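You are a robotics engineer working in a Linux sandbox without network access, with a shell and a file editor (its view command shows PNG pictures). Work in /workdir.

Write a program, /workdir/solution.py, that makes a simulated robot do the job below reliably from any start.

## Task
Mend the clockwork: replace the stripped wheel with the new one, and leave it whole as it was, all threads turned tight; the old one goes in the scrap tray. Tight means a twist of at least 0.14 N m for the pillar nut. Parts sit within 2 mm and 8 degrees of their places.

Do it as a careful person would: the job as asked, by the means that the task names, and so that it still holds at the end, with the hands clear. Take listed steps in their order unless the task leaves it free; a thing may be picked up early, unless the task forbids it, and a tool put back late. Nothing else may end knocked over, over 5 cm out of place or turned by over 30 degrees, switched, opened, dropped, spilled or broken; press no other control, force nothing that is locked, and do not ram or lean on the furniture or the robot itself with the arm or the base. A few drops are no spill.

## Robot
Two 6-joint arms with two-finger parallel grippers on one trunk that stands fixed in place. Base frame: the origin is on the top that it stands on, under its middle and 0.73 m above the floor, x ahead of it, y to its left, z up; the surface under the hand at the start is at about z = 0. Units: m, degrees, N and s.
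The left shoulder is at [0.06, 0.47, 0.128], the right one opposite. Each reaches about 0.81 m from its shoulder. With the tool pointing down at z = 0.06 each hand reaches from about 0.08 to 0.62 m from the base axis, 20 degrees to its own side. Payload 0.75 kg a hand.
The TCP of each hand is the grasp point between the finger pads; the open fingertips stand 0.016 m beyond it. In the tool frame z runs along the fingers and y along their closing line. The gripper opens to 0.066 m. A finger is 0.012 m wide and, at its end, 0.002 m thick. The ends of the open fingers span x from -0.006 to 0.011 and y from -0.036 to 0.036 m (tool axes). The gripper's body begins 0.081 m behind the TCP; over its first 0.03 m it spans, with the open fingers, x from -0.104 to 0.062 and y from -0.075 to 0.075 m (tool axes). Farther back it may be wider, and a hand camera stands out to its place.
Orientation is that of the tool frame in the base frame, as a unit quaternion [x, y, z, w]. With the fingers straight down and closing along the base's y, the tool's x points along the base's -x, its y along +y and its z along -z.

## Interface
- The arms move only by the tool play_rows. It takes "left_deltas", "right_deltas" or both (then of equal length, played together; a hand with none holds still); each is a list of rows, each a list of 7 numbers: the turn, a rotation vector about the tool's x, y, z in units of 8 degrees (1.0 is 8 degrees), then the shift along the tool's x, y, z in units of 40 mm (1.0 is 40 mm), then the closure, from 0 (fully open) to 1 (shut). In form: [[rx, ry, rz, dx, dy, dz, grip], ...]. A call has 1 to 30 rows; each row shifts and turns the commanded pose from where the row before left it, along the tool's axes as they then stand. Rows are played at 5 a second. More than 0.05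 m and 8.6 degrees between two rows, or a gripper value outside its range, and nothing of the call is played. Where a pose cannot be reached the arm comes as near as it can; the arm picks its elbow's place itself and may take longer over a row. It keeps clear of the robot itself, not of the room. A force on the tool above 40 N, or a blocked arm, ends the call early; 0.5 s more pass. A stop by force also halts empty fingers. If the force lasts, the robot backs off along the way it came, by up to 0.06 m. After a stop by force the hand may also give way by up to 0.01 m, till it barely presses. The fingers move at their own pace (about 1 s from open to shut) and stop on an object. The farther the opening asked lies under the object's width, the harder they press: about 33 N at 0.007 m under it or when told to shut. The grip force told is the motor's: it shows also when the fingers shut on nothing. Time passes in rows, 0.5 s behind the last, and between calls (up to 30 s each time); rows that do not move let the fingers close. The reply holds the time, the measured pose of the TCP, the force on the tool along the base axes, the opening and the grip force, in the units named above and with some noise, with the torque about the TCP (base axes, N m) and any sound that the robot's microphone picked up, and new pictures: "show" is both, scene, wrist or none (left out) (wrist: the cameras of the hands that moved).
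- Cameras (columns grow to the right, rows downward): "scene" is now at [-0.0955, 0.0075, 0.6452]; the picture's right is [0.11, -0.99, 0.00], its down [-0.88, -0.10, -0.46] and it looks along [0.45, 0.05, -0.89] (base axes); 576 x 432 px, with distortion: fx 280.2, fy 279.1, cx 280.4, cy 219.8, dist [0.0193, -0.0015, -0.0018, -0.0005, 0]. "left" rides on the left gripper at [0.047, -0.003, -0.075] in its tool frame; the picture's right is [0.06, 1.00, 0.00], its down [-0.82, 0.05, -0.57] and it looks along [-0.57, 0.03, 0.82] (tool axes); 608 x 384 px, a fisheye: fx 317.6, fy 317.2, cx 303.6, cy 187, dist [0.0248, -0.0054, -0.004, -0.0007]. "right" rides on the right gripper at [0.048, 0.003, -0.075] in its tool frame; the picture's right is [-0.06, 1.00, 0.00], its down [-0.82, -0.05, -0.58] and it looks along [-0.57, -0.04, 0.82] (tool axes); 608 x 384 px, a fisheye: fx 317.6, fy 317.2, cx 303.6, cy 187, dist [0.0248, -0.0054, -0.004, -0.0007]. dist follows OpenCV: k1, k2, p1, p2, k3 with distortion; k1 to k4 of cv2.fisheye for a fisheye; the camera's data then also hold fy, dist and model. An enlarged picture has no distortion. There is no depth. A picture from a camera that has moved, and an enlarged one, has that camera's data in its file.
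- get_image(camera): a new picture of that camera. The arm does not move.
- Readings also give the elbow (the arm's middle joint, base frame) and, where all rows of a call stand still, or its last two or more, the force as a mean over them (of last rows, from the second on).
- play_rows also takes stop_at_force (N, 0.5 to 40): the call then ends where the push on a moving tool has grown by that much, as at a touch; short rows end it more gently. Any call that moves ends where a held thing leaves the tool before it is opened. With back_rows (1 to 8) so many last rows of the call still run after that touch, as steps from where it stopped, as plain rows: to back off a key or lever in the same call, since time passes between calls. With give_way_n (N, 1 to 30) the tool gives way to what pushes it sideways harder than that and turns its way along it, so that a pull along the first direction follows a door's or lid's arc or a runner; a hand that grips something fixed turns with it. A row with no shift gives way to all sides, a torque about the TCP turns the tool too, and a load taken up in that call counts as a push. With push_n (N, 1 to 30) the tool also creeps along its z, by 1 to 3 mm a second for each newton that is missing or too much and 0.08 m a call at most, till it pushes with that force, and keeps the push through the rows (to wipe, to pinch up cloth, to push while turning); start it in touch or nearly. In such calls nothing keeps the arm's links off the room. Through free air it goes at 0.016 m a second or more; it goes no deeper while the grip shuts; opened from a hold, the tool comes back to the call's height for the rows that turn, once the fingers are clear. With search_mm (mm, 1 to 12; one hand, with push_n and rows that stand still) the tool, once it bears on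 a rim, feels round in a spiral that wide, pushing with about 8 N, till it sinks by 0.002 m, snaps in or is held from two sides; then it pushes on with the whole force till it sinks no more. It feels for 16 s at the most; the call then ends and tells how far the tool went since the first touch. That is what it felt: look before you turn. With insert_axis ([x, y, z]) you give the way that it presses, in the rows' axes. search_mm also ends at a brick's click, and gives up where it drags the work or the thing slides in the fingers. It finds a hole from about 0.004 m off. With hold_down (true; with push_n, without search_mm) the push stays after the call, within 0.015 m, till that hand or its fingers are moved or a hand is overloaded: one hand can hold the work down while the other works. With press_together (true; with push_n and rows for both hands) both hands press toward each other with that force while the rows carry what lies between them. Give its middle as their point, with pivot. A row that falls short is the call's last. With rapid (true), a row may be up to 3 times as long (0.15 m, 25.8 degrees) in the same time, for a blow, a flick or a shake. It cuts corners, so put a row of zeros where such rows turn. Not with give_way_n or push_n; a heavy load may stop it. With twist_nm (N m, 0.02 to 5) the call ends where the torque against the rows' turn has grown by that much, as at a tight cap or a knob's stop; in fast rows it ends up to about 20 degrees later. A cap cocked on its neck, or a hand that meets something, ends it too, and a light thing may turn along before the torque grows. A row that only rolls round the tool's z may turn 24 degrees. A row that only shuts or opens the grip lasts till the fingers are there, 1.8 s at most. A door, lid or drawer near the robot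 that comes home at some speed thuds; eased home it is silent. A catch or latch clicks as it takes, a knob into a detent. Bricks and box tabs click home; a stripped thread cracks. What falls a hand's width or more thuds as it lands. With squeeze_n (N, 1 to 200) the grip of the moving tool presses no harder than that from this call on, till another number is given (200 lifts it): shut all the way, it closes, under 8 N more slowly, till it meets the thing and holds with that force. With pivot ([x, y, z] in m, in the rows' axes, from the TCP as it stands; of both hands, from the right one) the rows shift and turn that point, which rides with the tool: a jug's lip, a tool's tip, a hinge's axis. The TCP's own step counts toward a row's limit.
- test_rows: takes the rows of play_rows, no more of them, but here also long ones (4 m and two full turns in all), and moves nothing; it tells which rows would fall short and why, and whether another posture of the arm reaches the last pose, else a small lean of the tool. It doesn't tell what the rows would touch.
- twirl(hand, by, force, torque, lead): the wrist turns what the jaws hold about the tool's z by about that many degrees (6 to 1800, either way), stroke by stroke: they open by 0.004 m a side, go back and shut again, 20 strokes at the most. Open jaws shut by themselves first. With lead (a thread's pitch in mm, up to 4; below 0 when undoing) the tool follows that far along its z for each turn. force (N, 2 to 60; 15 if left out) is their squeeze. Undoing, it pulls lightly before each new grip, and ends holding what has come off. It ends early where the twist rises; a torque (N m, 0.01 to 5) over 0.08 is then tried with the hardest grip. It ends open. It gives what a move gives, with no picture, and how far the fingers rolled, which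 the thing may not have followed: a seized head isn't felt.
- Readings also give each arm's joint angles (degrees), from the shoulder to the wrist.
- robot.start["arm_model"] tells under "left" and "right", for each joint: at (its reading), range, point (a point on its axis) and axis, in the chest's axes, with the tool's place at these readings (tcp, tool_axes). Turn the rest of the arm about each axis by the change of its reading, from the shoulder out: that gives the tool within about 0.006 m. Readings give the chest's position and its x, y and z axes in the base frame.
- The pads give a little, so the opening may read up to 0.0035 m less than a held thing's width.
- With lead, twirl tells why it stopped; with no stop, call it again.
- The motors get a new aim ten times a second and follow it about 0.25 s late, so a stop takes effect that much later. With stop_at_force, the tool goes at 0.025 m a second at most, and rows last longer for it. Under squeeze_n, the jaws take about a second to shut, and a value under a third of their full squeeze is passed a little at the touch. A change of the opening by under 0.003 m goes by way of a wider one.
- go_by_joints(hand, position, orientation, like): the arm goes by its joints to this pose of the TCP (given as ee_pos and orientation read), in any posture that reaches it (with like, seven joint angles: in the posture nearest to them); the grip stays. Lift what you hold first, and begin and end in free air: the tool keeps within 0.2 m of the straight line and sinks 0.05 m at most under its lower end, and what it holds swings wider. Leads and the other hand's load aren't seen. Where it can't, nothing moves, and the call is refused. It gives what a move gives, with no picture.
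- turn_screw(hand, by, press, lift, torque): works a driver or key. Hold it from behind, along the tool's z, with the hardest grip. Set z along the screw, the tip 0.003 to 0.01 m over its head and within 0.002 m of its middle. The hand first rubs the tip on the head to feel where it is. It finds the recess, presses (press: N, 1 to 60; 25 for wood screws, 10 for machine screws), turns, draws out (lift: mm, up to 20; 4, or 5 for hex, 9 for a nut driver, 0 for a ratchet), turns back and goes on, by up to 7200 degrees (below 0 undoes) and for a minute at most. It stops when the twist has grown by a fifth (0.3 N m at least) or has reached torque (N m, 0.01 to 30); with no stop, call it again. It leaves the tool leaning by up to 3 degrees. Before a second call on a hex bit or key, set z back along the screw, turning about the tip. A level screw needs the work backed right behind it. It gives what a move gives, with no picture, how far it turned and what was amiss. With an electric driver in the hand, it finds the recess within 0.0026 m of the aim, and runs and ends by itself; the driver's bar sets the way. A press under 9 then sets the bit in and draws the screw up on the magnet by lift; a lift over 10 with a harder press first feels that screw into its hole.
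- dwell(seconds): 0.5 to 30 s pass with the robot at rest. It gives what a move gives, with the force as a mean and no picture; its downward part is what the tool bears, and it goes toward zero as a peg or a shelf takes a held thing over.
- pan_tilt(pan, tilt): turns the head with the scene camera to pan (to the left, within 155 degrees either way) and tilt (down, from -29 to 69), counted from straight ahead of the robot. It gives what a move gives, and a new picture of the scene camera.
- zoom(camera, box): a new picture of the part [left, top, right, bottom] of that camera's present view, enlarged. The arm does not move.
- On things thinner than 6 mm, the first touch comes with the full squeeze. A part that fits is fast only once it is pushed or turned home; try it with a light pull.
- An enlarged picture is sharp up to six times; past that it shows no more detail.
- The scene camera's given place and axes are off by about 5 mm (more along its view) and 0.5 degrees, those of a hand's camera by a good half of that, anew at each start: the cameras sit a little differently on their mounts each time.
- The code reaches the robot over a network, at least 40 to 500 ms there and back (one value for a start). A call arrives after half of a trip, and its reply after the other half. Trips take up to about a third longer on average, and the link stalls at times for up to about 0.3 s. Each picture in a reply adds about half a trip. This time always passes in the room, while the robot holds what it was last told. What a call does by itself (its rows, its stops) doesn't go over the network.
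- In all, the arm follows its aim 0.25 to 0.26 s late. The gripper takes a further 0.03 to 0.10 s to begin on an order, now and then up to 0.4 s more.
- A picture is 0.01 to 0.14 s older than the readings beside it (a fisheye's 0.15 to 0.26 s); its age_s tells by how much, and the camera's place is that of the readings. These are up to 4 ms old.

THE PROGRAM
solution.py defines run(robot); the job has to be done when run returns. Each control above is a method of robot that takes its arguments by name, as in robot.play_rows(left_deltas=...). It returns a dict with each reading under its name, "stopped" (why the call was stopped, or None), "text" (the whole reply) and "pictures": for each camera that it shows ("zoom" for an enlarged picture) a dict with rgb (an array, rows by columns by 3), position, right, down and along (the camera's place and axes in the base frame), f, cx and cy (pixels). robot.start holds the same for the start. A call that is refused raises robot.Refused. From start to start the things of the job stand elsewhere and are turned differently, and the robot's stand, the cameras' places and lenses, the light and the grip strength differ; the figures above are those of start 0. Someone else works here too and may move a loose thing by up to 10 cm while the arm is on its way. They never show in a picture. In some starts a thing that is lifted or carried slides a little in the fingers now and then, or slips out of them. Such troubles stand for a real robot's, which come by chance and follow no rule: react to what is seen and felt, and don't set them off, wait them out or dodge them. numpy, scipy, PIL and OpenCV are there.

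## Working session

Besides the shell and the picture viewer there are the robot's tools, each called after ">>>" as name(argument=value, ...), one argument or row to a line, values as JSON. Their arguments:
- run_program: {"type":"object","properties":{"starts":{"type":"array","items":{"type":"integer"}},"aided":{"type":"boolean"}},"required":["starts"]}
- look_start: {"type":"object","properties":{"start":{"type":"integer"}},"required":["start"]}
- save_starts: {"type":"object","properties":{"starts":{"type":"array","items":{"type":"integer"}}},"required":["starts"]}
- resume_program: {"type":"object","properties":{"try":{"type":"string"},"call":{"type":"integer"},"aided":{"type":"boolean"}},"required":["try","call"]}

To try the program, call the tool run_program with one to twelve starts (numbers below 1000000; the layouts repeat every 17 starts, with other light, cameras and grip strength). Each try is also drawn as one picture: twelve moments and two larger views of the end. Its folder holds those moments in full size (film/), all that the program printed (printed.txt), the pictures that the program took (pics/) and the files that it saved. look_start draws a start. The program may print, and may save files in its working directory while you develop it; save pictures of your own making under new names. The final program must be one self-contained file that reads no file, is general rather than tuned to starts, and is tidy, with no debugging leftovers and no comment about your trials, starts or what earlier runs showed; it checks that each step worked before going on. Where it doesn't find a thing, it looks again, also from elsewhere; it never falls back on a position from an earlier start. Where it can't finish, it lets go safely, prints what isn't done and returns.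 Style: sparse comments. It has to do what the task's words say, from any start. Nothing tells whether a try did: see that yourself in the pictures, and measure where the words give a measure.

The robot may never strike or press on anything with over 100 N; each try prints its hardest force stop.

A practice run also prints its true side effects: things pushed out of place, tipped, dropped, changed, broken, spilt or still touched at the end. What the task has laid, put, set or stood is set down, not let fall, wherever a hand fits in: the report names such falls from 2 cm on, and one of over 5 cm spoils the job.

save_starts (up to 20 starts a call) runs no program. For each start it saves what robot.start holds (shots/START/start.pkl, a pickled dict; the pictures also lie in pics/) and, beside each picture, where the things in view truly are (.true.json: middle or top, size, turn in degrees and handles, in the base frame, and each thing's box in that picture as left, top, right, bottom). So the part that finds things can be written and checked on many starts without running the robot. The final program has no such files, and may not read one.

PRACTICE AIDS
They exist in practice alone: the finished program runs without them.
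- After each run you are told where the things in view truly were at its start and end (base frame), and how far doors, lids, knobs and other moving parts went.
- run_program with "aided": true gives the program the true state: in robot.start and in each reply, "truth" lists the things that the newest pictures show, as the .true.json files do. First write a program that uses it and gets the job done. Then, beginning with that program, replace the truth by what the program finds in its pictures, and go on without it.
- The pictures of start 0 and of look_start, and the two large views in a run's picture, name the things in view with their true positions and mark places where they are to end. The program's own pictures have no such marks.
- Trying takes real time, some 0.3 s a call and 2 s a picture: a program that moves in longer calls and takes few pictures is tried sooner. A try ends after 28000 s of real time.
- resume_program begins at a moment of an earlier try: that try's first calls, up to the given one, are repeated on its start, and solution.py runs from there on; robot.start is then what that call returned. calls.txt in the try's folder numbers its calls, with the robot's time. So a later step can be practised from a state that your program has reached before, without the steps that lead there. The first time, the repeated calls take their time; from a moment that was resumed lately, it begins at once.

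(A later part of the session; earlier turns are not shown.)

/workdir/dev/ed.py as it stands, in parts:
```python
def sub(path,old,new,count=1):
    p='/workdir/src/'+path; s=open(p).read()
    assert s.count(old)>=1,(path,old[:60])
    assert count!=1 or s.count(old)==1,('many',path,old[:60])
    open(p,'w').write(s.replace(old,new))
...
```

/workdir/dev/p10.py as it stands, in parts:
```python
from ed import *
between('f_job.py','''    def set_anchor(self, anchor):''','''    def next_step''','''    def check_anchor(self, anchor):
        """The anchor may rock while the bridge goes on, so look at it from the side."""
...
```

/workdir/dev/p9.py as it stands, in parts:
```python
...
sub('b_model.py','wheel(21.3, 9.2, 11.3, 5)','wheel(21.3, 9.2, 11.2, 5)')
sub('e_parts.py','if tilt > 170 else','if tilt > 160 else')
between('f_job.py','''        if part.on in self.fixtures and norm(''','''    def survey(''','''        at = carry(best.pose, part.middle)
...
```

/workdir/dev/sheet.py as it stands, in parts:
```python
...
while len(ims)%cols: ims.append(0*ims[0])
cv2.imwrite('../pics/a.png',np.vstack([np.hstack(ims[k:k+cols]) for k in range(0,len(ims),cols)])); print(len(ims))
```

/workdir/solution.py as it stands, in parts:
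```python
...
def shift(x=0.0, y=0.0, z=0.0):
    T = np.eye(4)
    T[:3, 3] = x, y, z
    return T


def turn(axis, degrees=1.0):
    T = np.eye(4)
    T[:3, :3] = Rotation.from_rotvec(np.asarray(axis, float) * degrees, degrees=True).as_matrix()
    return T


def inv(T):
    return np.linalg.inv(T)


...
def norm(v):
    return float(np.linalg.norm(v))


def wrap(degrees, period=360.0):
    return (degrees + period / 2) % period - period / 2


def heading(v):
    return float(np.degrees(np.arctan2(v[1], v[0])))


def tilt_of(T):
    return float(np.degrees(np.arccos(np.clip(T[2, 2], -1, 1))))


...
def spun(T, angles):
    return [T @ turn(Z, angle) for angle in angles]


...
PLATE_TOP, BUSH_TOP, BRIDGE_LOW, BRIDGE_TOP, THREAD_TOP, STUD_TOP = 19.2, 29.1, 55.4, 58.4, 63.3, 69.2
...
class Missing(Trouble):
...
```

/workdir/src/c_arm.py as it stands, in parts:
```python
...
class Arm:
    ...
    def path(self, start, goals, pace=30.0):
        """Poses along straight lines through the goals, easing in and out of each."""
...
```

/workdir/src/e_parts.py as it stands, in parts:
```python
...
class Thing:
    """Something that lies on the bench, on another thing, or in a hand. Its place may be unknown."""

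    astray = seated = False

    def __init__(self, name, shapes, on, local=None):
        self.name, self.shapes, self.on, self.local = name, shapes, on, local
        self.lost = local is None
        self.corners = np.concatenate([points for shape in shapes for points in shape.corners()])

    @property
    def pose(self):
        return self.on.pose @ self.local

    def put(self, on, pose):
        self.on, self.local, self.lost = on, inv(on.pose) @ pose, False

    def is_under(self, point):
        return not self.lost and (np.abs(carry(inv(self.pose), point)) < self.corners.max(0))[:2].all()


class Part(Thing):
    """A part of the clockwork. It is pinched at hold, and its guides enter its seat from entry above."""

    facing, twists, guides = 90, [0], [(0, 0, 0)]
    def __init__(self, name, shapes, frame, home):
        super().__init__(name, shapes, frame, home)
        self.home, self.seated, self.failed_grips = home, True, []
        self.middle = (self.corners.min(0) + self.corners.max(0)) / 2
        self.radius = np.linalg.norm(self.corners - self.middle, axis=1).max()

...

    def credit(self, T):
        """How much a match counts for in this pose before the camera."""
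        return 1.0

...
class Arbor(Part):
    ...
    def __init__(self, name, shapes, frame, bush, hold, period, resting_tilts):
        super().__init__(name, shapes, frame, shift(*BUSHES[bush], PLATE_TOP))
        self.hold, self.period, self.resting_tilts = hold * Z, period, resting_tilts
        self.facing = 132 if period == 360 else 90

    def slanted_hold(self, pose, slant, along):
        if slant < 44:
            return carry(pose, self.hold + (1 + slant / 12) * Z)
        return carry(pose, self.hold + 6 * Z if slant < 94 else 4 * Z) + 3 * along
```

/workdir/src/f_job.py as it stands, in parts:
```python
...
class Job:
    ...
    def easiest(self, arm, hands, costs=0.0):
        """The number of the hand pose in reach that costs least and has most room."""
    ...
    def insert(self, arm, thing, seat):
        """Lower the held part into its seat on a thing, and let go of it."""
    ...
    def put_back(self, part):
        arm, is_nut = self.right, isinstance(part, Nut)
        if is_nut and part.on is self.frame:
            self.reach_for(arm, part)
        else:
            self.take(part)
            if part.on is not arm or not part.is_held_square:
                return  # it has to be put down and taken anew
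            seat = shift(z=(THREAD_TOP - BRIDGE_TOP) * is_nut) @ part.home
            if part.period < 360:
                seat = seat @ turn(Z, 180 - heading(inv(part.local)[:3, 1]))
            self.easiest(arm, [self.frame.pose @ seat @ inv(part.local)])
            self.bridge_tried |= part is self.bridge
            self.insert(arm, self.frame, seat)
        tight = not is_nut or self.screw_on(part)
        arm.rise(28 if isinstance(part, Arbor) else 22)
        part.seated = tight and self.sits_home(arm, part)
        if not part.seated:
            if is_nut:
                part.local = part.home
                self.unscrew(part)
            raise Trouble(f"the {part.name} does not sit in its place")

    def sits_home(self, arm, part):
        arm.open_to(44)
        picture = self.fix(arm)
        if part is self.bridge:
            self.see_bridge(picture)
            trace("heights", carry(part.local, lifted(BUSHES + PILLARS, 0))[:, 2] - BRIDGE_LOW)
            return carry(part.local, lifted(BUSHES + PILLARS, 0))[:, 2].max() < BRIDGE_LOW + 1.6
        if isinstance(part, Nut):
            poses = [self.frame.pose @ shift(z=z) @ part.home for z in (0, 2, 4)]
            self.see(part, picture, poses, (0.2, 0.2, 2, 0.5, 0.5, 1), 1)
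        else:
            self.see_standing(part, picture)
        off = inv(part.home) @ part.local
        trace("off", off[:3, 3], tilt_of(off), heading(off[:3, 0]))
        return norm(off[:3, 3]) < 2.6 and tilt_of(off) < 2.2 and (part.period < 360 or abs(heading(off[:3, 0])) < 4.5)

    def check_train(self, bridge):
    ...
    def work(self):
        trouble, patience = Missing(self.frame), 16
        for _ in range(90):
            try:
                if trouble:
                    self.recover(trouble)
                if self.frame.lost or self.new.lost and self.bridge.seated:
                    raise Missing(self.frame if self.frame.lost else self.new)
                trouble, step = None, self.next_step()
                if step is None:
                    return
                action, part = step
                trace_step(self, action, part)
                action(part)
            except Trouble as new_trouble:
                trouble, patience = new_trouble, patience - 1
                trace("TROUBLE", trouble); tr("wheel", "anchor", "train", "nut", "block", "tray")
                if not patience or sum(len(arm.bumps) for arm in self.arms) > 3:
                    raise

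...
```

```bash
cd /workdir; cp -r src src_v032; cp solution.py dev/solution_v032.py; cd dev; python3 - <<'E'
from ed import *
sub('f_job.py','''            seat = shift(z=(THREAD_TOP - BRIDGE_TOP) * is_nut) @ part.home
            if part.period < 360:
                seat = seat @ turn(Z, 180 - heading(inv(part.local)[:3, 1]))
            self.easiest(arm, [self.frame.pose @ seat @ inv(part.local)])
            self.bridge_tried |= part is self.bridge
            self.insert(arm, self.frame, seat)
''','''            seats = part.seats()
            seat = seats[self.easiest(arm, [self.frame.pose @ seat @ inv(part.local) for seat in seats])]
            self.bridge_tried |= part is self.bridge
            self.insert(arm, self.frame, seat)
            part.fittings += 1
''')
sub('f_job.py','''        return norm(off[:3, 3]) < 2.6 and tilt_of(off) < 2.2 and (part.period < 360 or abs(heading(off[:3, 0])) < 4.5)
''','''        return norm(off[:3, 3]) < 2.6 and tilt_of(off) < 2.2 and not part.is_askew(heading(off[:3, 0]))
''')
sub('e_parts.py','''        self.home, self.seated, self.failed_grips = home, True, []
''','''        self.home, self.seated, self.failed_grips, self.fittings = home, True, [], 0
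''')
sub('e_parts.py','''    def credit(self, T):
        """How much a match''','''    @property
    def usual_spin(self):
        """How the held part is turned in its seat if the hand has its usual yaw."""
        return 180 - heading(inv(self.local)[:3, 1])

    def seats(self):
        """The poses on the frame in which the held part may be let go, the best first."""
        return [self.home]

    def is_askew(self, spin):
        return False

    def credit(self, T):
        """How much a match''')
sub('e_parts.py','''    def put(self, on, pose):
        """Both faces''','''    def seats(self):
        return [shift(z=THREAD_TOP - BRIDGE_TOP) @ self.home @ turn(Z, self.usual_spin)]

    def put(self, on, pose):
        """Both faces''')
sub('e_parts.py','''        self.facing = 132 if period == 360 else 90

''','''        self.facing = 132 if period == 360 else 90

    def seats(self):
        if self.period == 360:
            return [self.home]
        spin = self.usual_spin
        return spun(self.home, (spin - np.clip(wrap(spin, self.period), -20, 20), spin))

    def is_askew(self, spin):
        """A wheel runs whichever way its spokes point, so it is reseated for that twice at most."""
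        if self.period == 360:
            return abs(spin) > 4.5
        return abs(wrap(spin, self.period)) > 6 and self.fittings < 3

''')
sub('f_job.py','Missing(self.frame), 16','Missing(self.frame), 20')
E
cd ..; python3 dev/final.py; diff dev/solution_v032.py solution.py; cd dev; cat replay.py; timeout 560 python3 replay.py 31:91 520 2>&1 | tail -5 | cut -c1-300
```

```text
unused ['_', 'run']
undefined ['Rotation', 'cv2', 'new_trouble', 'np', 'product', 'suppress']
self attrs undefined []
long [] 2007
1049c1049
<         self.home, self.seated, self.failed_grips = home, True, []
---
>         self.home, self.seated, self.failed_grips, self.fittings = home, True, [], 0
1065a1066,1077
>     @property
>     def usual_spin(self):
>         """How the held part is turned in its seat if the hand has its usual yaw."""
>         return 180 - heading(inv(self.local)[:3, 1])
> 
>     def seats(self):
>         """The poses on the frame in which the held part may be let go, the best first."""
>         return [self.home]
> 
>     def is_askew(self, spin):
>         return False
> 
1121a1134,1136
>     def seats(self):
>         return [shift(z=THREAD_TOP - BRIDGE_TOP) @ self.home @ turn(Z, self.usual_spin)]
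> 
1176a1192,1203
>     def seats(self):
>         if self.period == 360:
>             return [self.home]
>         spin = self.usual_spin
>         return spun(self.home, (spin - np.clip(wrap(spin, self.period), -20, 20), spin))
> 
>     def is_askew(self, spin):
>         """A wheel runs whichever way its spokes point, so it is reseated for that twice at most."""
>         if self.period == 360:
>             return abs(spin) > 4.5
>         return abs(wrap(spin, self.period)) > 6 and self.fittings < 3
> 
1854,1857c1881,1882
<             seat = shift(z=(THREAD_TOP - BRIDGE_TOP) * is_nut) @ part.home
<             if part.period < 360:
<                 seat = seat @ turn(Z, 180 - heading(inv(part.local)[:3, 1]))
<             self.easiest(arm, [self.frame.pose @ seat @ inv(part.local)])
---
>             seats = part.seats()
>             seat = seats[self.easiest(arm, [self.frame.pose @ seat @ inv(part.local) for seat in seats])]
1859a1885
>             part.fittings += 1
1881c1907
<         return norm(off[:3, 3]) < 2.6 and tilt_of(off) < 2.2 and (part.period < 360 or abs(heading(off[:3, 0])) < 4.5)
---
>         return norm(off[:3, 3]) < 2.6 and tilt_of(off) < 2.2 and not part.is_askew(heading(off[:3, 0]))
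1940c1966
<         trouble, patience = Missing(self.frame), 16
---
>         trouble, patience = Missing(self.frame), 20
# replay.py run:start : feed logged replies to the program till the calls differ in kind (catches slips of the pen early)
import sys,os; from rd import *
L=load(sys.argv[1],False); os.makedirs('/tmp/rp',exist_ok=True); os.chdir('/tmp/rp'); os.system('rm -f /tmp/rp/*')
import glob; PNG=sorted(glob.glob(folder(sys.argv[1])+'/pics/*.png'),key=lambda f:int(os.path.basename(f).split('_')[0]))[3:]
class Done(Exception): pass
class R:
    class Refused(Exception): pass
    start=L[0]['reply']; k=0
    def __getattr__(s,name):
        def call(**a):
            R.k+=1
            while L[R.k]['name']!=name:
                if name=='test_rows': R.k-=1; return dict(text='every row is in reach',stopped=None)
                if name=='play_rows' and L[R.k]['name']=='zoom' and L[R.k]['args']['camera']!='scene':
                    R.k-=1; return [e for e in L[:R.k+1] if e['name']=='play_rows'][-1]['reply']
                R.k+=1
            if R.k>int(sys.argv[2]): raise Done()
            r=L[R.k]['reply']
            for p in r['pictures'].values():
                dec(p); i=sum(bool(e['reply']['pictures']) for e in L[1:R.k])
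                if i<len(PNG):
                    im=cv2.imread(PNG[i])[...,::-1]
                    if im.shape==p['rgb'].shape and np.abs(im.astype(int)-p['rgb']).mean()<3: p['rgb']=im
            return r
        return call
for p in R.start['pictures'].values(): dec(p)
g={}; exec(open('/workdir/solution.py').read(),g)
try: g['run'](R())
except Done: pass
While clearing away: something lies on the spot
While clearing away: something is in the way of the right hand
While clearing away: something lies on the spot
While clearing away: the right arm cannot get out of the way
Not done: the new wheel is not fitted; the fourth wheel is not fitted; the escape wheel is not fitted; the anchor is not fitted; the bridge is not fitted; the near nut is not fitted; the far nut is not fitted
```

```bash
cd /workdir/dev; timeout 570 python3 replay.py 31:86 5000 2>&1 | tail -5 | cut -c1-300
```

```text
The clockwork is mended.
```

```bash
cd /workdir; python3 dev/final.py /tmp/check.py; cmp /tmp/check.py solution.py && echo same
```

```text
unused ['_', 'run']
undefined ['Rotation', 'cv2', 'new_trouble', 'np', 'product', 'suppress']
self attrs undefined []
long [] 2007
same
```

>>> run_program(
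  starts=[91,101,102,105],
  aided=false,
)

```text
start 91: the program ran to its end; ended at 1774 s after 1019 calls; force stops 0; side effects: none; picture: runs/033_start91/film.png
truly, at the start (base frame, m): new wheel middle [0.33, -0.028, 0.021], turned -138.0 degrees; fourth wheel middle [0.13, -0.006, 0.04], turned -90.0 degrees; escape wheel middle [0.122, -0.024, 0.04], turned -90.0 degrees; blue anchor middle [0.123, -0.039, 0.04], turned -90.0 degrees; train bridge middle [0.113, -0.024, 0.057], turned -90.0 degrees; pillar nut middle [0.095, 0.013, 0.063], turned -90.0 degrees; pillar nut middle [0.129, -0.061, 0.063], turned -90.0 degrees; stripped wheel middle [0.121, 0.015, 0.04], turned -90.0 degrees; scrap tray top [0.008, 0.265, 0.004], turned -71.0 degrees; leaflet middle [0.275, 0.342, 0.133], turned -93.0 degrees; brass frame middle [0.121, 0.015, 0.043], turned -90.0 degrees; bridge rest middle [0.029, 0.133, 0.007], turned -106.0 degrees; scrap tray middle [0.008, 0.265, 0.011], turned -71.0 degrees; arbor block middle [0.19, -0.268, 0.009], turned -84.0 degrees
truly, at the end (base frame, m): new wheel middle [0.121, 0.015, 0.04], turned 178.0 degrees; fourth wheel middle [0.13, -0.006, 0.04], turned -90.0 degrees; escape wheel middle [0.121, -0.024, 0.04], turned -90.0 degrees; blue anchor middle [0.123, -0.038, 0.04], turned -90.0 degrees; train bridge middle [0.113, -0.023, 0.057], turned -90.0 degrees; pillar nut middle [0.095, 0.013, 0.063], turned 5.0 degrees; pillar nut middle [0.129, -0.061, 0.063], turned 135.0 degrees; stripped wheel middle [0.008, 0.264, 0.025], turned -90.0 degrees; scrap tray top [0.008, 0.265, 0.004], turned -71.0 degrees; leaflet middle [0.275, 0.342, 0.133], turned -93.0 degrees; arbor block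 middle [0.189, -0.27, 0.009], turned -83.0 degrees; scrap tray middle [0.008, 0.265, 0.011], turned -71.0 degrees; bridge rest middle [0.029, 0.133, 0.007], turned -106.0 degrees; brass frame middle [0.121, 0.015, 0.043], turned -90.0 degrees
The clockwork is mended.

start 101: the program ran to its end; ended at 1292 s after 900 calls; force stops 0; side effects: none; picture: runs/033_start101/film.png
truly, at the start (base frame, m): new wheel middle [0.035, -0.094, 0.021], turned -121.0 degrees; fourth wheel middle [0.18, -0.056, 0.04], turned -90.0 degrees; escape wheel middle [0.172, -0.074, 0.04], turned -90.0 degrees; blue anchor middle [0.173, -0.089, 0.04], turned -90.0 degrees; train bridge middle [0.163, -0.074, 0.057], turned -90.0 degrees; pillar nut middle [0.145, -0.037, 0.063], turned -90.0 degrees; pillar nut middle [0.179, -0.111, 0.063], turned -90.0 degrees; stripped wheel middle [0.171, -0.035, 0.04], turned -90.0 degrees; scrap tray top [0.074, 0.172, 0.004], turned -57.0 degrees; arbor block middle [0.244, -0.315, 0.009], turned -127.0 degrees; brass frame middle [0.171, -0.035, 0.043], turned -90.0 degrees; leaflet middle [0.351, 0.305, 0.133], turned -90.0 degrees; bridge rest middle [0.185, 0.212, 0.007], turned -107.0 degrees; scrap tray middle [0.074, 0.172, 0.011], turned -57.0 degrees
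truly, at the end (base frame, m): new wheel middle [0.171, -0.035, 0.04], turned -91.0 degrees; fourth wheel middle [0.18, -0.056, 0.04], turned -90.0 degrees; escape wheel middle [0.171, -0.074, 0.04], turned -90.0 degrees; blue anchor middle [0.173, -0.089, 0.04], turned -90.0 degrees; train bridge middle [0.163, -0.074, 0.057], turned -90.0 degrees; pillar nut middle [0.145, -0.037, 0.063], turned -66.0 degrees; pillar nut middle [0.179, -0.111, 0.063], turned -88.0 degrees; stripped wheel middle [0.074, 0.171, 0.025], turned -91.0 degrees; scrap tray top [0.074, 0.171, 0.004], turned -57.0 degrees; leaflet middle [0.351, 0.305, 0.133], turned -90.0 degrees; bridge rest middle [0.185, 0.212, 0.007], turned -107.0 degrees; arbor block middle [0.245, -0.315, 0.009], turned -127.0 degrees; scrap tray middle [0.074, 0.171, 0.011], turned -57.0 degrees; brass frame middle [0.171, -0.035, 0.043], turned -90.0 degrees
The clockwork is mended.

start 102: the program ran to its end; ended at 1603 s after 911 calls; force stops 0; side effects: none; picture: runs/033_start102/film.png
truly, at the start (base frame, m): new wheel middle [0.069, -0.167, 0.021], turned 124.0 degrees; fourth wheel middle [0.18, -0.056, 0.04], turned -90.0 degrees; escape wheel middle [0.172, -0.074, 0.04], turned -90.0 degrees; blue anchor middle [0.173, -0.089, 0.04], turned -90.0 degrees; train bridge middle [0.163, -0.074, 0.057], turned -90.0 degrees; pillar nut middle [0.145, -0.037, 0.063], turned -90.0 degrees; pillar nut middle [0.179, -0.111, 0.063], turned -90.0 degrees; stripped wheel middle [0.171, -0.035, 0.04], turned -90.0 degrees; scrap tray top [0.112, 0.3, 0.004], turned -78.0 degrees; brass frame middle [0.171, -0.035, 0.043], turned -90.0 degrees; arbor block middle [0.184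, -0.324, 0.009], turned -68.0 degrees; leaflet middle [0.322, 0.302, 0.133], turned -88.0 degrees; bridge rest middle [0.103, 0.173, 0.007], turned -64.0 degrees; scrap tray middle [0.112, 0.3, 0.011], turned -78.0 degrees
truly, at the end (base frame, m): new wheel middle [0.171, -0.035, 0.04], turned 90.0 degrees; fourth wheel middle [0.18, -0.056, 0.04], turned -90.0 degrees; escape wheel middle [0.171, -0.074, 0.04], turned -90.0 degrees; blue anchor middle [0.173, -0.089, 0.04], turned -90.0 degrees; train bridge middle [0.163, -0.074, 0.057], turned -90.0 degrees; pillar nut middle [0.145, -0.037, 0.063], turned 52.0 degrees; pillar nut middle [0.179, -0.111, 0.063], turned -21.0 degrees; stripped wheel middle [0.112, 0.3, 0.025], turned -90.0 degrees; scrap tray top [0.112, 0.3, 0.004], turned -78.0 degrees; leaflet middle [0.322, 0.302, 0.133], turned -88.0 degrees; arbor block middle [0.183, -0.324, 0.009], turned -68.0 degrees; scrap tray middle [0.112, 0.3, 0.011], turned -78.0 degrees; bridge rest middle [0.103, 0.173, 0.007], turned -64.0 degrees; brass frame middle [0.171, -0.035, 0.043], turned -90.0 degrees
The clockwork is mended.

start 105: the program ran to its end; ended at 1505 s after 951 calls; force stops 0; side effects: none; picture: runs/033_start105/film.png
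truly, at the start (base frame, m): new wheel middle [0.285, -0.125, 0.021], turned 58.0 degrees; fourth wheel middle [0.18, -0.006, 0.04], turned -90.0 degrees; escape wheel middle [0.172, -0.024, 0.04], turned -90.0 degrees; blue anchor middle [0.173, -0.039, 0.04], turned -90.0 degrees; train bridge middle [0.163, -0.024, 0.057], turned -90.0 degrees; pillar nut middle [0.145, 0.013, 0.063], turned -90.0 degrees; pillar nut middle [0.179, -0.061, 0.063], turned -90.0 degrees; stripped wheel middle [0.171, 0.015, 0.04], turned -90.0 degrees; scrap tray top [0.036, 0.227, 0.004], turned -126.0 degrees; bridge rest middle [0.178, 0.19, 0.007], turned -57.0 degrees; leaflet middle [0.338, 0.396, 0.133], turned -91.0 degrees; arbor block middle [0.147, -0.212, 0.009], turned -106.0 degrees; brass frame middle [0.171, 0.015, 0.043], turned -90.0 degrees; scrap tray middle [0.036, 0.227, 0.011], turned -126.0 degrees
truly, at the end (base frame, m): new wheel middle [0.171, 0.015, 0.04], turned 90.0 degrees; fourth wheel middle [0.18, -0.006, 0.04], turned -90.0 degrees; escape wheel middle [0.171, -0.024, 0.04], turned -91.0 degrees; blue anchor middle [0.173, -0.038, 0.04], turned -90.0 degrees; train bridge middle [0.163, -0.024, 0.057], turned -90.0 degrees; pillar nut middle [0.145, 0.013, 0.063], turned -42.0 degrees; pillar nut middle [0.179, -0.061, 0.063], turned 20.0 degrees; stripped wheel middle [0.036, 0.226, 0.025], turned -90.0 degrees; scrap tray top [0.036, 0.227, 0.004], turned -126.0 degrees; arbor block middle [0.147, -0.213, 0.009], turned -106.0 degrees; leaflet middle [0.338, 0.396, 0.133], turned -91.0 degrees; bridge rest middle [0.178, 0.19, 0.007], turned -57.0 degrees; scrap tray middle [0.036, 0.227, 0.011], turned -126.0 degrees; brass frame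 middle [0.171, 0.015, 0.043], turned -90.0 degrees
The clockwork is mended.
```

>>> run_program(
  starts=[106,107,108,109,110,111,112,113,114,115,116,117],
  aided=false,
)

```text
start 106: the program ran to its end; ended at 1307 s after 938 calls; force stops 0; side effects: none; picture: runs/034_start106/film.png
truly, at the start (base frame, m): new wheel middle [0.28, -0.068, 0.021], turned 32.0 degrees; fourth wheel middle [0.18, -0.106, 0.04], turned -90.0 degrees; escape wheel middle [0.172, -0.124, 0.04], turned -90.0 degrees; blue anchor middle [0.173, -0.139, 0.04], turned -90.0 degrees; train bridge middle [0.163, -0.124, 0.057], turned -90.0 degrees; pillar nut middle [0.145, -0.087, 0.063], turned -90.0 degrees; pillar nut middle [0.179, -0.161, 0.063], turned -90.0 degrees; stripped wheel middle [0.171, -0.085, 0.04], turned -90.0 degrees; scrap tray top [0.133, 0.241, 0.004], turned -87.0 degrees; bridge rest middle [0.157, 0.074, 0.007], turned -71.0 degrees; leaflet middle [0.346, 0.264, 0.133], turned -91.0 degrees; brass frame middle [0.171, -0.085, 0.043], turned -90.0 degrees; scrap tray middle [0.133, 0.241, 0.011], turned -87.0 degrees; arbor block middle [0.146, -0.303, 0.009], turned -117.0 degrees
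truly, at the end (base frame, m): new wheel middle [0.171, -0.085, 0.04], turned -1.0 degrees; fourth wheel middle [0.18, -0.106, 0.04], turned -90.0 degrees; escape wheel middle [0.171, -0.124, 0.04], turned -91.0 degrees; blue anchor middle [0.173, -0.139, 0.04], turned -90.0 degrees; train bridge middle [0.162, -0.125, 0.057], turned -90.0 degrees; pillar nut middle [0.145, -0.087, 0.063], turned -91.0 degrees; pillar nut middle [0.179, -0.161, 0.063], turned -4.0 degrees; stripped wheel middle [0.132, 0.242, 0.025], turned -91.0 degrees; scrap tray top [0.133, 0.241, 0.004], turned -87.0 degrees; arbor block middle [0.145, -0.305, 0.009], turned -117.0 degrees; leaflet middle [0.346, 0.264, 0.133], turned -91.0 degrees; scrap tray middle [0.133, 0.241, 0.011], turned -87.0 degrees; brass frame middle [0.171, -0.085, 0.043], turned -90.0 degrees; bridge rest middle [0.157, 0.074, 0.007], turned -71.0 degrees
The clockwork is mended.

start 107: the program ran to its end; ended at 1345 s after 913 calls; force stops 0; side effects: none; picture: runs/034_start107/film.png
truly, at the start (base frame, m): new wheel middle [0.052, -0.176, 0.021], turned 77.0 degrees; fourth wheel middle [0.18, -0.056, 0.04], turned -90.0 degrees; escape wheel middle [0.172, -0.074, 0.04], turned -90.0 degrees; blue anchor middle [0.173, -0.089, 0.04], turned -90.0 degrees; train bridge middle [0.163, -0.074, 0.057], turned -90.0 degrees; pillar nut middle [0.145, -0.037, 0.063], turned -90.0 degrees; pillar nut middle [0.179, -0.111, 0.063], turned -90.0 degrees; stripped wheel middle [0.171, -0.035, 0.04], turned -90.0 degrees; scrap tray top [0.05, 0.258, 0.004], turned -54.0 degrees; brass frame middle [0.171, -0.035, 0.043], turned -90.0 degrees; leaflet middle [0.311, 0.332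, 0.133], turned -89.0 degrees; arbor block middle [0.179, -0.313, 0.009], turned -114.0 degrees; bridge rest middle [0.078, 0.099, 0.007], turned -72.0 degrees; scrap tray middle [0.05, 0.258, 0.011], turned -54.0 degrees
truly, at the end (base frame, m): new wheel middle [0.171, -0.035, 0.04], turned 90.0 degrees; fourth wheel middle [0.18, -0.056, 0.04], turned -90.0 degrees; escape wheel middle [0.171, -0.074, 0.04], turned -90.0 degrees; blue anchor middle [0.173, -0.089, 0.04], turned -90.0 degrees; train bridge middle [0.163, -0.074, 0.057], turned -90.0 degrees; pillar nut middle [0.145, -0.037, 0.063], turned -14.0 degrees; pillar nut middle [0.179, -0.111, 0.063], turned -7.0 degrees; stripped wheel middle [0.05, 0.257, 0.025], turned -90.0 degrees; scrap tray top [0.05, 0.258, 0.004], turned -54.0 degrees; leaflet middle [0.311, 0.332, 0.133], turned -89.0 degrees; arbor block middle [0.18, -0.313, 0.009], turned -114.0 degrees; scrap tray middle [0.05, 0.258, 0.011], turned -54.0 degrees; bridge rest middle [0.078, 0.099, 0.007], turned -72.0 degrees; brass frame middle [0.171, -0.035, 0.043], turned -90.0 degrees
The clockwork is mended.

start 108: the program ran to its end; ended at 1355 s after 993 calls; force stops 0; side effects: none; picture: runs/034_start108/film.png
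truly, at the start (base frame, m): new wheel middle [0.33, -0.028, 0.021], turned -138.0 degrees; fourth wheel middle [0.13, -0.006, 0.04], turned -90.0 degrees; escape wheel middle [0.122, -0.024, 0.04], turned -90.0 degrees; blue anchor middle [0.123, -0.039, 0.04], turned -90.0 degrees; train bridge middle [0.113, -0.024, 0.057], turned -90.0 degrees; pillar nut middle [0.095, 0.013, 0.063], turned -90.0 degrees; pillar nut middle [0.129, -0.061, 0.063], turned -90.0 degrees; stripped wheel middle [0.121, 0.015, 0.04], turned -90.0 degrees; scrap tray top [0.008, 0.265, 0.004], turned -71.0 degrees; leaflet middle [0.275, 0.342, 0.133], turned -93.0 degrees; brass frame middle [0.121, 0.015, 0.043], turned -90.0 degrees; bridge rest middle [0.029, 0.133, 0.007], turned -106.0 degrees; scrap tray middle [0.008, 0.265, 0.011], turned -71.0 degrees
truly, at the end (base frame, m): new wheel middle [0.121, 0.015, 0.04], turned 179.0 degrees; fourth wheel middle [0.13, -0.006, 0.04], turned -90.0 degrees; escape wheel middle [0.122, -0.024, 0.04], turned -90.0 degrees; blue anchor middle [0.123, -0.039, 0.04], turned -90.0 degrees; train bridge middle [0.113, -0.024, 0.057], turned -90.0 degrees; pillar nut middle [0.095, 0.013, 0.063], turned 28.0 degrees; pillar nut middle [0.129, -0.061, 0.063], turned -159.0 degrees; stripped wheel middle [0.009, 0.264, 0.025], turned -91.0 degrees; scrap tray top [0.008, 0.265, 0.004], turned -71.0 degrees; leaflet middle [0.275, 0.342, 0.133], turned -93.0 degrees; arbor block middle [0.19, -0.271, 0.009], turned -85.0 degrees; scrap tray middle [0.008, 0.265, 0.011], turned -71.0 degrees; bridge rest middle [0.029, 0.133, 0.007], turned -106.0 degrees; brass frame middle [0.121, 0.015, 0.043], turned -90.0 degrees
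The clockwork is mended.

start 109: the program ran to its end; ended at 1458 s after 1011 calls; force stops 0; side effects: none; picture: runs/034_start109/film.png
truly, at the start (base frame, m): new wheel middle [0.167, -0.152, 0.021], turned -49.0 degrees; fourth wheel middle [0.18, 0.044, 0.04], turned -90.0 degrees; escape wheel middle [0.172, 0.026, 0.04], turned -90.0 degrees; blue anchor middle [0.173, 0.011, 0.04], turned -90.0 degrees; train bridge middle [0.163, 0.026, 0.057], turned -90.0 degrees; pillar nut middle [0.145, 0.063, 0.063], turned -90.0 degrees; pillar nut middle [0.179, -0.011, 0.063], turned -90.0 degrees; stripped wheel middle [0.171, 0.065, 0.04], turned -90.0 degrees; scrap tray top [0.076, 0.292, 0.004], turned -98.0 degrees; leaflet middle [0.335, 0.347, 0.133], turned -88.0 degrees; brass frame middle [0.171, 0.065, 0.043], turned -90.0 degrees; arbor block middle [0.031, -0.171, 0.009], turned -85.0 degrees; bridge rest middle [0.055, 0.163, 0.007], turned -121.0 degrees; scrap tray middle [0.076, 0.292, 0.011], turned -98.0 degrees
truly, at the end (base frame, m): new wheel middle [0.171, 0.065, 0.04], turned -90.0 degrees; fourth wheel middle [0.18, 0.044, 0.04], turned -90.0 degrees; escape wheel middle [0.172, 0.026, 0.04], turned -90.0 degrees; blue anchor middle [0.173, 0.011, 0.04], turned -90.0 degrees; train bridge middle [0.163, 0.026, 0.057], turned -90.0 degrees; pillar nut middle [0.145, 0.063, 0.063], turned -121.0 degrees; pillar nut middle [0.179, -0.011, 0.063], turned -15.0 degrees; stripped wheel middle [0.076, 0.291, 0.025], turned -91.0 degrees; scrap tray top [0.076, 0.292, 0.004], turned -98.0 degrees; leaflet middle [0.335, 0.347, 0.133], turned -88.0 degrees; scrap tray middle [0.076, 0.292, 0.011],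 turned -98.0 degrees; bridge rest middle [0.055, 0.163, 0.007], turned -121.0 degrees; arbor block middle [0.031, -0.175, 0.009], turned -86.0 degrees; brass frame middle [0.171, 0.065, 0.043], turned -90.0 degrees
The clockwork is mended.

start 110: the program ran to its end; ended at 1433 s after 950 calls; force stops 0; side effects: none; picture: runs/034_start110/film.png
truly, at the start (base frame, m): new wheel middle [0.074, -0.099, 0.021], turned 154.0 degrees; fourth wheel middle [0.18, -0.006, 0.04], turned -90.0 degrees; escape wheel middle [0.172, -0.024, 0.04], turned -90.0 degrees; blue anchor middle [0.173, -0.039, 0.04], turned -90.0 degrees; train bridge middle [0.163, -0.024, 0.057], turned -90.0 degrees; pillar nut middle [0.145, 0.013, 0.063], turned -90.0 degrees; pillar nut middle [0.179, -0.061, 0.063], turned -90.0 degrees; stripped wheel middle [0.171, 0.015, 0.04], turned -90.0 degrees; scrap tray top [0.088, 0.235, 0.004], turned -97.0 degrees; leaflet middle [0.322, 0.365, 0.133], turned -95.0 degrees; brass frame middle [0.171, 0.015, 0.043], turned -90.0 degrees; bridge rest middle [0.171, 0.23, 0.007], turned -90.0 degrees; arbor block middle [0.185, -0.204, 0.009], turned -105.0 degrees; scrap tray middle [0.088, 0.235, 0.011], turned -97.0 degrees
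truly, at the end (base frame, m): new wheel middle [0.171, 0.015, 0.04], turned 179.0 degrees; fourth wheel middle [0.18, -0.006, 0.04], turned -90.0 degrees; escape wheel middle [0.172, -0.024, 0.04], turned -90.0 degrees; blue anchor middle [0.173, -0.039, 0.04], turned -90.0 degrees; train bridge middle [0.163, -0.024, 0.057], turned -91.0 degrees; pillar nut middle [0.145, 0.013, 0.063], turned 20.0 degrees; pillar nut middle [0.179, -0.061, 0.063], turned -1.0 degrees; stripped wheel middle [0.089, 0.234, 0.025], turned -96.0 degrees; scrap tray top [0.088, 0.235, 0.004], turned -97.0 degrees; leaflet middle [0.322, 0.365, 0.133], turned -95.0 degrees; scrap tray middle [0.088, 0.235, 0.011], turned -97.0 degrees; bridge rest middle [0.171, 0.23, 0.007], turned -90.0 degrees; arbor block middle [0.185, -0.206, 0.009], turned -105.0 degrees; brass frame middle [0.171, 0.015, 0.043], turned -90.0 degrees
The clockwork is mended.

start 111: the program ran to its end; ended at 1451 s after 909 calls; force stops 0; side effects: none; picture: runs/034_start111/film.png
truly, at the start (base frame, m): new wheel middle [0.009, -0.192, 0.021], turned -163.0 degrees; fourth wheel middle [0.18, -0.056, 0.04], turned -90.0 degrees; escape wheel middle [0.172, -0.074, 0.04], turned -90.0 degrees; blue anchor middle [0.173, -0.089, 0.04], turned -90.0 degrees; train bridge middle [0.163, -0.074, 0.057], turned -90.0 degrees; pillar nut middle [0.145, -0.037, 0.063], turned -90.0 degrees; pillar nut middle [0.179, -0.111, 0.063], turned -90.0 degrees; stripped wheel middle [0.171, -0.035, 0.04], turned -90.0 degrees; scrap tray top [0.13, 0.324, 0.004], turned -100.0 degrees; arbor block middle [0.258, -0.307, 0.009], turned -102.0 degrees; brass frame middle [0.171, -0.035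, 0.043], turned -90.0 degrees; leaflet middle [0.336, 0.347, 0.133], turned -87.0 degrees; bridge rest middle [0.071, 0.118, 0.007], turned -61.0 degrees; scrap tray middle [0.13, 0.324, 0.011], turned -100.0 degrees
truly, at the end (base frame, m): new wheel middle [0.171, -0.035, 0.04], turned -180.0 degrees; fourth wheel middle [0.18, -0.056, 0.04], turned -90.0 degrees; escape wheel middle [0.171, -0.074, 0.04], turned -90.0 degrees; blue anchor middle [0.173, -0.089, 0.04], turned -90.0 degrees; train bridge middle [0.163, -0.074, 0.057], turned -90.0 degrees; pillar nut middle [0.145, -0.037, 0.063], turned -100.0 degrees; pillar nut middle [0.179, -0.111, 0.063], turned -137.0 degrees; stripped wheel middle [0.131, 0.322, 0.025], turned -91.0 degrees; scrap tray top [0.131, 0.324, 0.004], turned -100.0 degrees; leaflet middle [0.336, 0.347, 0.133], turned -87.0 degrees; scrap tray middle [0.131, 0.324, 0.011], turned -100.0 degrees; arbor block middle [0.256, -0.31, 0.009], turned -101.0 degrees; bridge rest middle [0.071, 0.118, 0.007], turned -61.0 degrees; brass frame middle [0.171, -0.035, 0.043], turned -90.0 degrees
The clockwork is mended.

start 112: the program ran to its end; ended at 1638 s after 1054 calls; force stops 0; side effects: none; picture: runs/034_start112/film.png
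truly, at the start (base frame, m): new wheel middle [0.275, -0.15, 0.021], turned -88.0 degrees; fourth wheel middle [0.13, -0.006, 0.04], turned -90.0 degrees; escape wheel middle [0.122, -0.024, 0.04], turned -90.0 degrees; blue anchor middle [0.123, -0.039, 0.04], turned -90.0 degrees; train bridge middle [0.113, -0.024, 0.057], turned -90.0 degrees; pillar nut middle [0.095, 0.013, 0.063], turned -90.0 degrees; pillar nut middle [0.129, -0.061, 0.063], turned -90.0 degrees; stripped wheel middle [0.121, 0.015, 0.04], turned -90.0 degrees; scrap tray top [0.011, 0.215, 0.004], turned -65.0 degrees; leaflet middle [0.294, 0.234, 0.133], turned -88.0 degrees; brass frame middle [0.121, 0.015, 0.043], turned -90.0 degrees; bridge rest middle [0.126, 0.199, 0.007], turned -109.0 degrees; arbor block middle [-0.034, -0.247, 0.009], turned -88.0 degrees; scrap tray middle [0.011, 0.215, 0.011], turned -65.0 degrees
truly, at the end (base frame, m): new wheel middle [0.121, 0.015, 0.04], turned -90.0 degrees; fourth wheel middle [0.13, -0.006, 0.04], turned -90.0 degrees; escape wheel middle [0.121, -0.024, 0.04], turned -90.0 degrees; blue anchor middle [0.123, -0.039, 0.04], turned -90.0 degrees; train bridge middle [0.113, -0.024, 0.057], turned -90.0 degrees; pillar nut middle [0.095, 0.013, 0.063], turned 46.0 degrees; pillar nut middle [0.129, -0.061, 0.063], turned -79.0 degrees; stripped wheel middle [0.01, 0.214, 0.025], turned -90.0 degrees; scrap tray top [0.011, 0.215, 0.004], turned -65.0 degrees; leaflet middle [0.294, 0.234, 0.133], turned -88.0 degrees; bridge rest middle [0.126, 0.199, 0.007], turned -109.0 degrees; scrap tray middle [0.011, 0.215, 0.011], turned -65.0 degrees; arbor block middle [-0.033, -0.248, 0.009], turned -88.0 degrees; brass frame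 middle [0.121, 0.015, 0.043], turned -90.0 degrees
The clockwork is mended.

start 113: the program ran to its end; ended at 1697 s after 1105 calls; force stops 0; side effects: none; picture: runs/034_start113/film.png
truly, at the start (base frame, m): new wheel middle [0.077, -0.252, 0.017], turned 92.0 degrees; fourth wheel middle [0.18, 0.044, 0.04], turned -90.0 degrees; escape wheel middle [0.172, 0.026, 0.04], turned -90.0 degrees; blue anchor middle [0.173, 0.011, 0.04], turned -90.0 degrees; train bridge middle [0.163, 0.026, 0.057], turned -90.0 degrees; pillar nut middle [0.145, 0.063, 0.063], turned -90.0 degrees; pillar nut middle [0.179, -0.011, 0.063], turned -90.0 degrees; stripped wheel middle [0.171, 0.065, 0.04], turned -90.0 degrees; scrap tray top [0.035, 0.285, 0.004], turned -119.0 degrees; brass frame middle [0.171, 0.065, 0.043], turned -90.0 degrees; arbor block middle [0.11, -0.183, 0.009], turned -53.0 degrees; leaflet middle [0.321, 0.396, 0.133], turned -90.0 degrees; bridge rest middle [0.166, 0.288, 0.007], turned -66.0 degrees; scrap tray middle [0.035, 0.285, 0.011], turned -119.0 degrees
truly, at the end (base frame, m): new wheel middle [0.171, 0.065, 0.04], turned -90.0 degrees; fourth wheel middle [0.18, 0.044, 0.04], turned -91.0 degrees; escape wheel middle [0.171, 0.026, 0.04], turned -90.0 degrees; blue anchor middle [0.173, 0.011, 0.04], turned -90.0 degrees; train bridge middle [0.163, 0.026, 0.057], turned -91.0 degrees; pillar nut middle [0.145, 0.063, 0.063], turned 15.0 degrees; pillar nut middle [0.179, -0.011, 0.063], turned -60.0 degrees; stripped wheel middle [0.034, 0.283, 0.025], turned -90.0 degrees; scrap tray top [0.035, 0.284, 0.004], turned -119.0 degrees; bridge rest middle [0.166, 0.288, 0.007], turned -66.0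 degrees; leaflet middle [0.321, 0.396, 0.133], turned -90.0 degrees; arbor block middle [0.109, -0.187, 0.009], turned -52.0 degrees; scrap tray middle [0.035, 0.284, 0.011], turned -119.0 degrees; brass frame middle [0.171, 0.065, 0.043], turned -90.0 degrees
The clockwork is mended.

start 114: the program ran to its end; ended at 1404 s after 1055 calls; force stops 0; side effects: none; picture: runs/034_start114/film.png
truly, at the start (base frame, m): new wheel middle [0.084, -0.022, 0.021], turned -6.0 degrees; fourth wheel middle [0.18, 0.044, 0.04], turned -90.0 degrees; escape wheel middle [0.172, 0.026, 0.04], turned -90.0 degrees; blue anchor middle [0.173, 0.011, 0.04], turned -90.0 degrees; train bridge middle [0.163, 0.026, 0.057], turned -90.0 degrees; pillar nut middle [0.145, 0.063, 0.063], turned -90.0 degrees; pillar nut middle [0.179, -0.011, 0.063], turned -90.0 degrees; stripped wheel middle [0.171, 0.065, 0.04], turned -90.0 degrees; scrap tray top [0.062, 0.27, 0.004], turned -63.0 degrees; brass frame middle [0.171, 0.065, 0.043], turned -90.0 degrees; leaflet middle [0.328, 0.407, 0.133], turned -87.0 degrees; bridge rest middle [0.173, 0.25, 0.007], turned -95.0 degrees; arbor block middle [0.082, -0.205, 0.009], turned -61.0 degrees; scrap tray middle [0.062, 0.27, 0.011], turned -63.0 degrees
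truly, at the end (base frame, m): new wheel middle [0.171, 0.065, 0.04], turned 90.0 degrees; fourth wheel middle [0.18, 0.044, 0.04], turned -90.0 degrees; escape wheel middle [0.171, 0.026, 0.04], turned -91.0 degrees; blue anchor middle [0.173, 0.011, 0.04], turned -90.0 degrees; train bridge middle [0.163, 0.026, 0.057], turned -90.0 degrees; pillar nut middle [0.145, 0.063, 0.063], turned 19.0 degrees; pillar nut middle [0.179, -0.011, 0.063], turned -47.0 degrees; stripped wheel middle [0.061, 0.283, 0.021], turned -70.0 degrees; scrap tray top [0.062, 0.269, 0.004], turned -63.0 degrees; bridge rest middle [0.173, 0.25, 0.007], turned -95.0 degrees; scrap tray middle [0.062, 0.269, 0.011], turned -63.0 degrees; arbor block middle [0.081, -0.206, 0.009], turned -61.0 degrees; leaflet middle [0.328, 0.407, 0.133], turned -87.0 degrees; brass frame middle [0.171, 0.065, 0.043], turned -90.0 degrees
The clockwork is mended.

start 115: the program ran to its end; ended at 1406 s after 1033 calls; force stops 0; side effects: none; picture: runs/034_start115/film.png
truly, at the start (base frame, m): new wheel middle [0.298, 0.027, 0.021], turned 114.0 degrees; fourth wheel middle [0.18, 0.044, 0.04], turned -90.0 degrees; escape wheel middle [0.172, 0.026, 0.04], turned -90.0 degrees; blue anchor middle [0.173, 0.011, 0.04], turned -90.0 degrees; train bridge middle [0.163, 0.026, 0.057], turned -90.0 degrees; pillar nut middle [0.145, 0.063, 0.063], turned -90.0 degrees; pillar nut middle [0.179, -0.011, 0.063], turned -90.0 degrees; stripped wheel middle [0.171, 0.065, 0.04], turned -90.0 degrees; scrap tray top [0.027, 0.287, 0.004], turned -73.0 degrees; leaflet middle [0.331, 0.359, 0.133], turned -88.0 degrees; brass frame middle [0.171, 0.065, 0.043], turned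 -90.0 degrees; bridge rest middle [0.073, 0.164, 0.007], turned -60.0 degrees; scrap tray middle [0.027, 0.287, 0.011], turned -73.0 degrees
truly, at the end (base frame, m): new wheel middle [0.171, 0.065, 0.04], turned 89.0 degrees; fourth wheel middle [0.18, 0.044, 0.04], turned -90.0 degrees; escape wheel middle [0.171, 0.026, 0.04], turned -90.0 degrees; blue anchor middle [0.173, 0.011, 0.04], turned -90.0 degrees; train bridge middle [0.163, 0.026, 0.057], turned -91.0 degrees; pillar nut middle [0.145, 0.063, 0.063], turned -112.0 degrees; pillar nut middle [0.179, -0.011, 0.063], turned 60.0 degrees; stripped wheel middle [0.027, 0.286, 0.025], turned -91.0 degrees; scrap tray top [0.027, 0.287, 0.004], turned -73.0 degrees; leaflet middle [0.331, 0.359, 0.133], turned -88.0 degrees; scrap tray middle [0.027, 0.287, 0.011], turned -73.0 degrees; arbor block middle [0.102, -0.166, 0.009], turned -76.0 degrees; bridge rest middle [0.073, 0.164, 0.007], turned -60.0 degrees; brass frame middle [0.171, 0.065, 0.043], turned -90.0 degrees
The clockwork is mended.

start 116: the program ran to its end; ended at 1465 s after 863 calls; force stops 0; side effects: none; picture: runs/034_start116/film.png
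truly, at the start (base frame, m): new wheel middle [0.038, -0.196, 0.021], turned 18.0 degrees; fourth wheel middle [0.18, -0.106, 0.04], turned -90.0 degrees; escape wheel middle [0.172, -0.124, 0.04], turned -90.0 degrees; blue anchor middle [0.173, -0.139, 0.04], turned -90.0 degrees; train bridge middle [0.163, -0.124, 0.057], turned -90.0 degrees; pillar nut middle [0.145, -0.087, 0.063], turned -90.0 degrees; pillar nut middle [0.179, -0.161, 0.063], turned -90.0 degrees; stripped wheel middle [0.171, -0.085, 0.04], turned -90.0 degrees; scrap tray top [0.034, 0.123, 0.004], turned -115.0 degrees; arbor block middle [0.176, -0.35, 0.009], turned -102.0 degrees; leaflet middle [0.331, 0.202, 0.133], turned -88.0 degrees; brass frame middle [0.171, -0.085, 0.043], turned -90.0 degrees; bridge rest middle [0.18, 0.166, 0.007], turned -80.0 degrees
truly, at the end (base frame, m): new wheel middle [0.171, -0.085, 0.04], turned 0.0 degrees; fourth wheel middle [0.18, -0.106, 0.04], turned -90.0 degrees; escape wheel middle [0.171, -0.124, 0.04], turned -90.0 degrees; blue anchor middle [0.173, -0.139, 0.04], turned -90.0 degrees; train bridge middle [0.163, -0.124, 0.057], turned -90.0 degrees; pillar nut middle [0.145, -0.087, 0.063], turned -77.0 degrees; pillar nut middle [0.179, -0.161, 0.063], turned -64.0 degrees; stripped wheel middle [0.034, 0.124, 0.025], turned -90.0 degrees; scrap tray top [0.034, 0.123, 0.004], turned -115.0 degrees; arbor block middle [0.176, -0.351, 0.009], turned -102.0 degrees; leaflet middle [0.331, 0.202, 0.133], turned -88.0 degrees; bridge rest middle [0.18, 0.166, 0.007], turned -80.0 degrees; brass frame middle [0.171, -0.085, 0.043], turned -90.0 degrees; scrap tray middle [0.034, 0.123, 0.011], turned -115.0 degrees
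The clockwork is mended.

start 117: the program ran to its end; ended at 1320 s after 930 calls; force stops 0; side effects: none; picture: runs/034_start117/film.png
truly, at the start (base frame, m): new wheel middle [0.142, -0.199, 0.021], turned 118.0 degrees; fourth wheel middle [0.13, -0.056, 0.04], turned -90.0 degrees; escape wheel middle [0.122, -0.074, 0.04], turned -90.0 degrees; blue anchor middle [0.123, -0.089, 0.04], turned -90.0 degrees; train bridge middle [0.113, -0.074, 0.057], turned -90.0 degrees; pillar nut middle [0.095, -0.037, 0.063], turned -90.0 degrees; pillar nut middle [0.129, -0.111, 0.063], turned -90.0 degrees; stripped wheel middle [0.121, -0.035, 0.04], turned -90.0 degrees; scrap tray top [0.005, 0.204, 0.004], turned -89.0 degrees; arbor block middle [0.012, -0.198, 0.009], turned -95.0 degrees; brass frame middle [0.121, -0.035, 0.043], turned -90.0 degrees; leaflet middle [0.283, 0.312, 0.133], turned -92.0 degrees
truly, at the end (base frame, m): new wheel middle [0.121, -0.035, 0.04], turned 90.0 degrees; fourth wheel middle [0.13, -0.056, 0.04], turned -91.0 degrees; escape wheel middle [0.122, -0.074, 0.04], turned -91.0 degrees; blue anchor middle [0.123, -0.088, 0.04], turned -90.0 degrees; train bridge middle [0.113, -0.074, 0.057], turned -90.0 degrees; pillar nut middle [0.095, -0.037, 0.063], turned 90.0 degrees; pillar nut middle [0.129, -0.111, 0.063], turned -40.0 degrees; stripped wheel middle [0.004, 0.205, 0.025], turned -89.0 degrees; scrap tray top [0.005, 0.203, 0.004], turned -89.0 degrees; leaflet middle [0.283, 0.312, 0.133], turned -92.0 degrees; arbor block middle [0.012, -0.2, 0.009], turned -96.0 degrees; scrap tray middle [0.005, 0.203, 0.011], turned -89.0 degrees; bridge rest middle [0.133, 0.135,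 0.007], turned -100.0 degrees; brass frame middle [0.121, -0.035, 0.043], turned -90.0 degrees
The clockwork is mended.
```

```bash
cd /workdir/runs; for d in 033_start* 034_start*; do echo "== $d: scene pics $(ls $d/pics | grep scene.png | sed 's/_scene.png//' | sort -n | tr '\n' ' ') joints at $(grep go_by $d/calls.txt | awk '{print $1}' | tr '\n' ' ') pics $(ls $d/pics/*.png | wc -l)"; done; cd ../dev; python3 - <<'E'
import cv2,glob,os,numpy as np
ims=[]
for d in sorted(glob.glob('../runs/034_*')):
    F=sorted(glob.glob(d+'/pics/*.png'),key=lambda f:int(os.path.basename(f).split('_')[0]))
    a=cv2.resize(cv2.imread(F[-1]),(220,220),interpolation=cv2.INTER_AREA)
    b=cv2.imread(sorted(glob.glob(d+'/film/*.png'))[-1]); h,w=b.shape[:2]; b=cv2.resize(b[:h*3//4,(w-h*3//4)//2:(w+h*3//4)//2],(220,220),interpolation=cv2.INTER_AREA)
    im=np.hstack([b,a]); cv2.putText(im,d.split('start')[1],(3,14),0,.5,(0,255,255),1); ims.append(im)
cv2.imwrite('../pics/a.png',np.vstack([np.hstack(ims[k:k+3]) for k in range(0,12,3)]))
E
```

```text
== 033_start101: scene pics 000 008 474  joints at 3 4  pics 119
== 033_start102: scene pics 000 009 447 629  joints at 3 4  pics 127
== 033_start105: scene pics 000 008 496  joints at 3 4  pics 122
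== 033_start91: scene pics 000 009 125 495  joints at 3 4 97  pics 128
== 034_start106: scene pics 000 008 459 646  joints at 3 4  pics 134
== 034_start107: scene pics 000 008 441 486  joints at 3 4  pics 130
== 034_start108: scene pics 000 008 490  joints at 3 4  pics 123
== 034_start109: scene pics 000 008 507  joints at 3 4  pics 126
== 034_start110: scene pics 000 008 477  joints at 3 4  pics 119
== 034_start111: scene pics 000 008 474  joints at 3 4  pics 122
== 034_start112: scene pics 000 008 491 692  joints at 3 4  pics 135
== 034_start113: scene pics 000 008 548 753  joints at 3 4  pics 147
== 034_start114: scene pics 000 008 481  joints at 3 4  pics 120
== 034_start115: scene pics 000 008 520  joints at 3 4  pics 125
== 034_start116: scene pics 000 009 441  joints at 3 4  pics 120
== 034_start117: scene pics 000 008 498  joints at 3 4  pics 123
```

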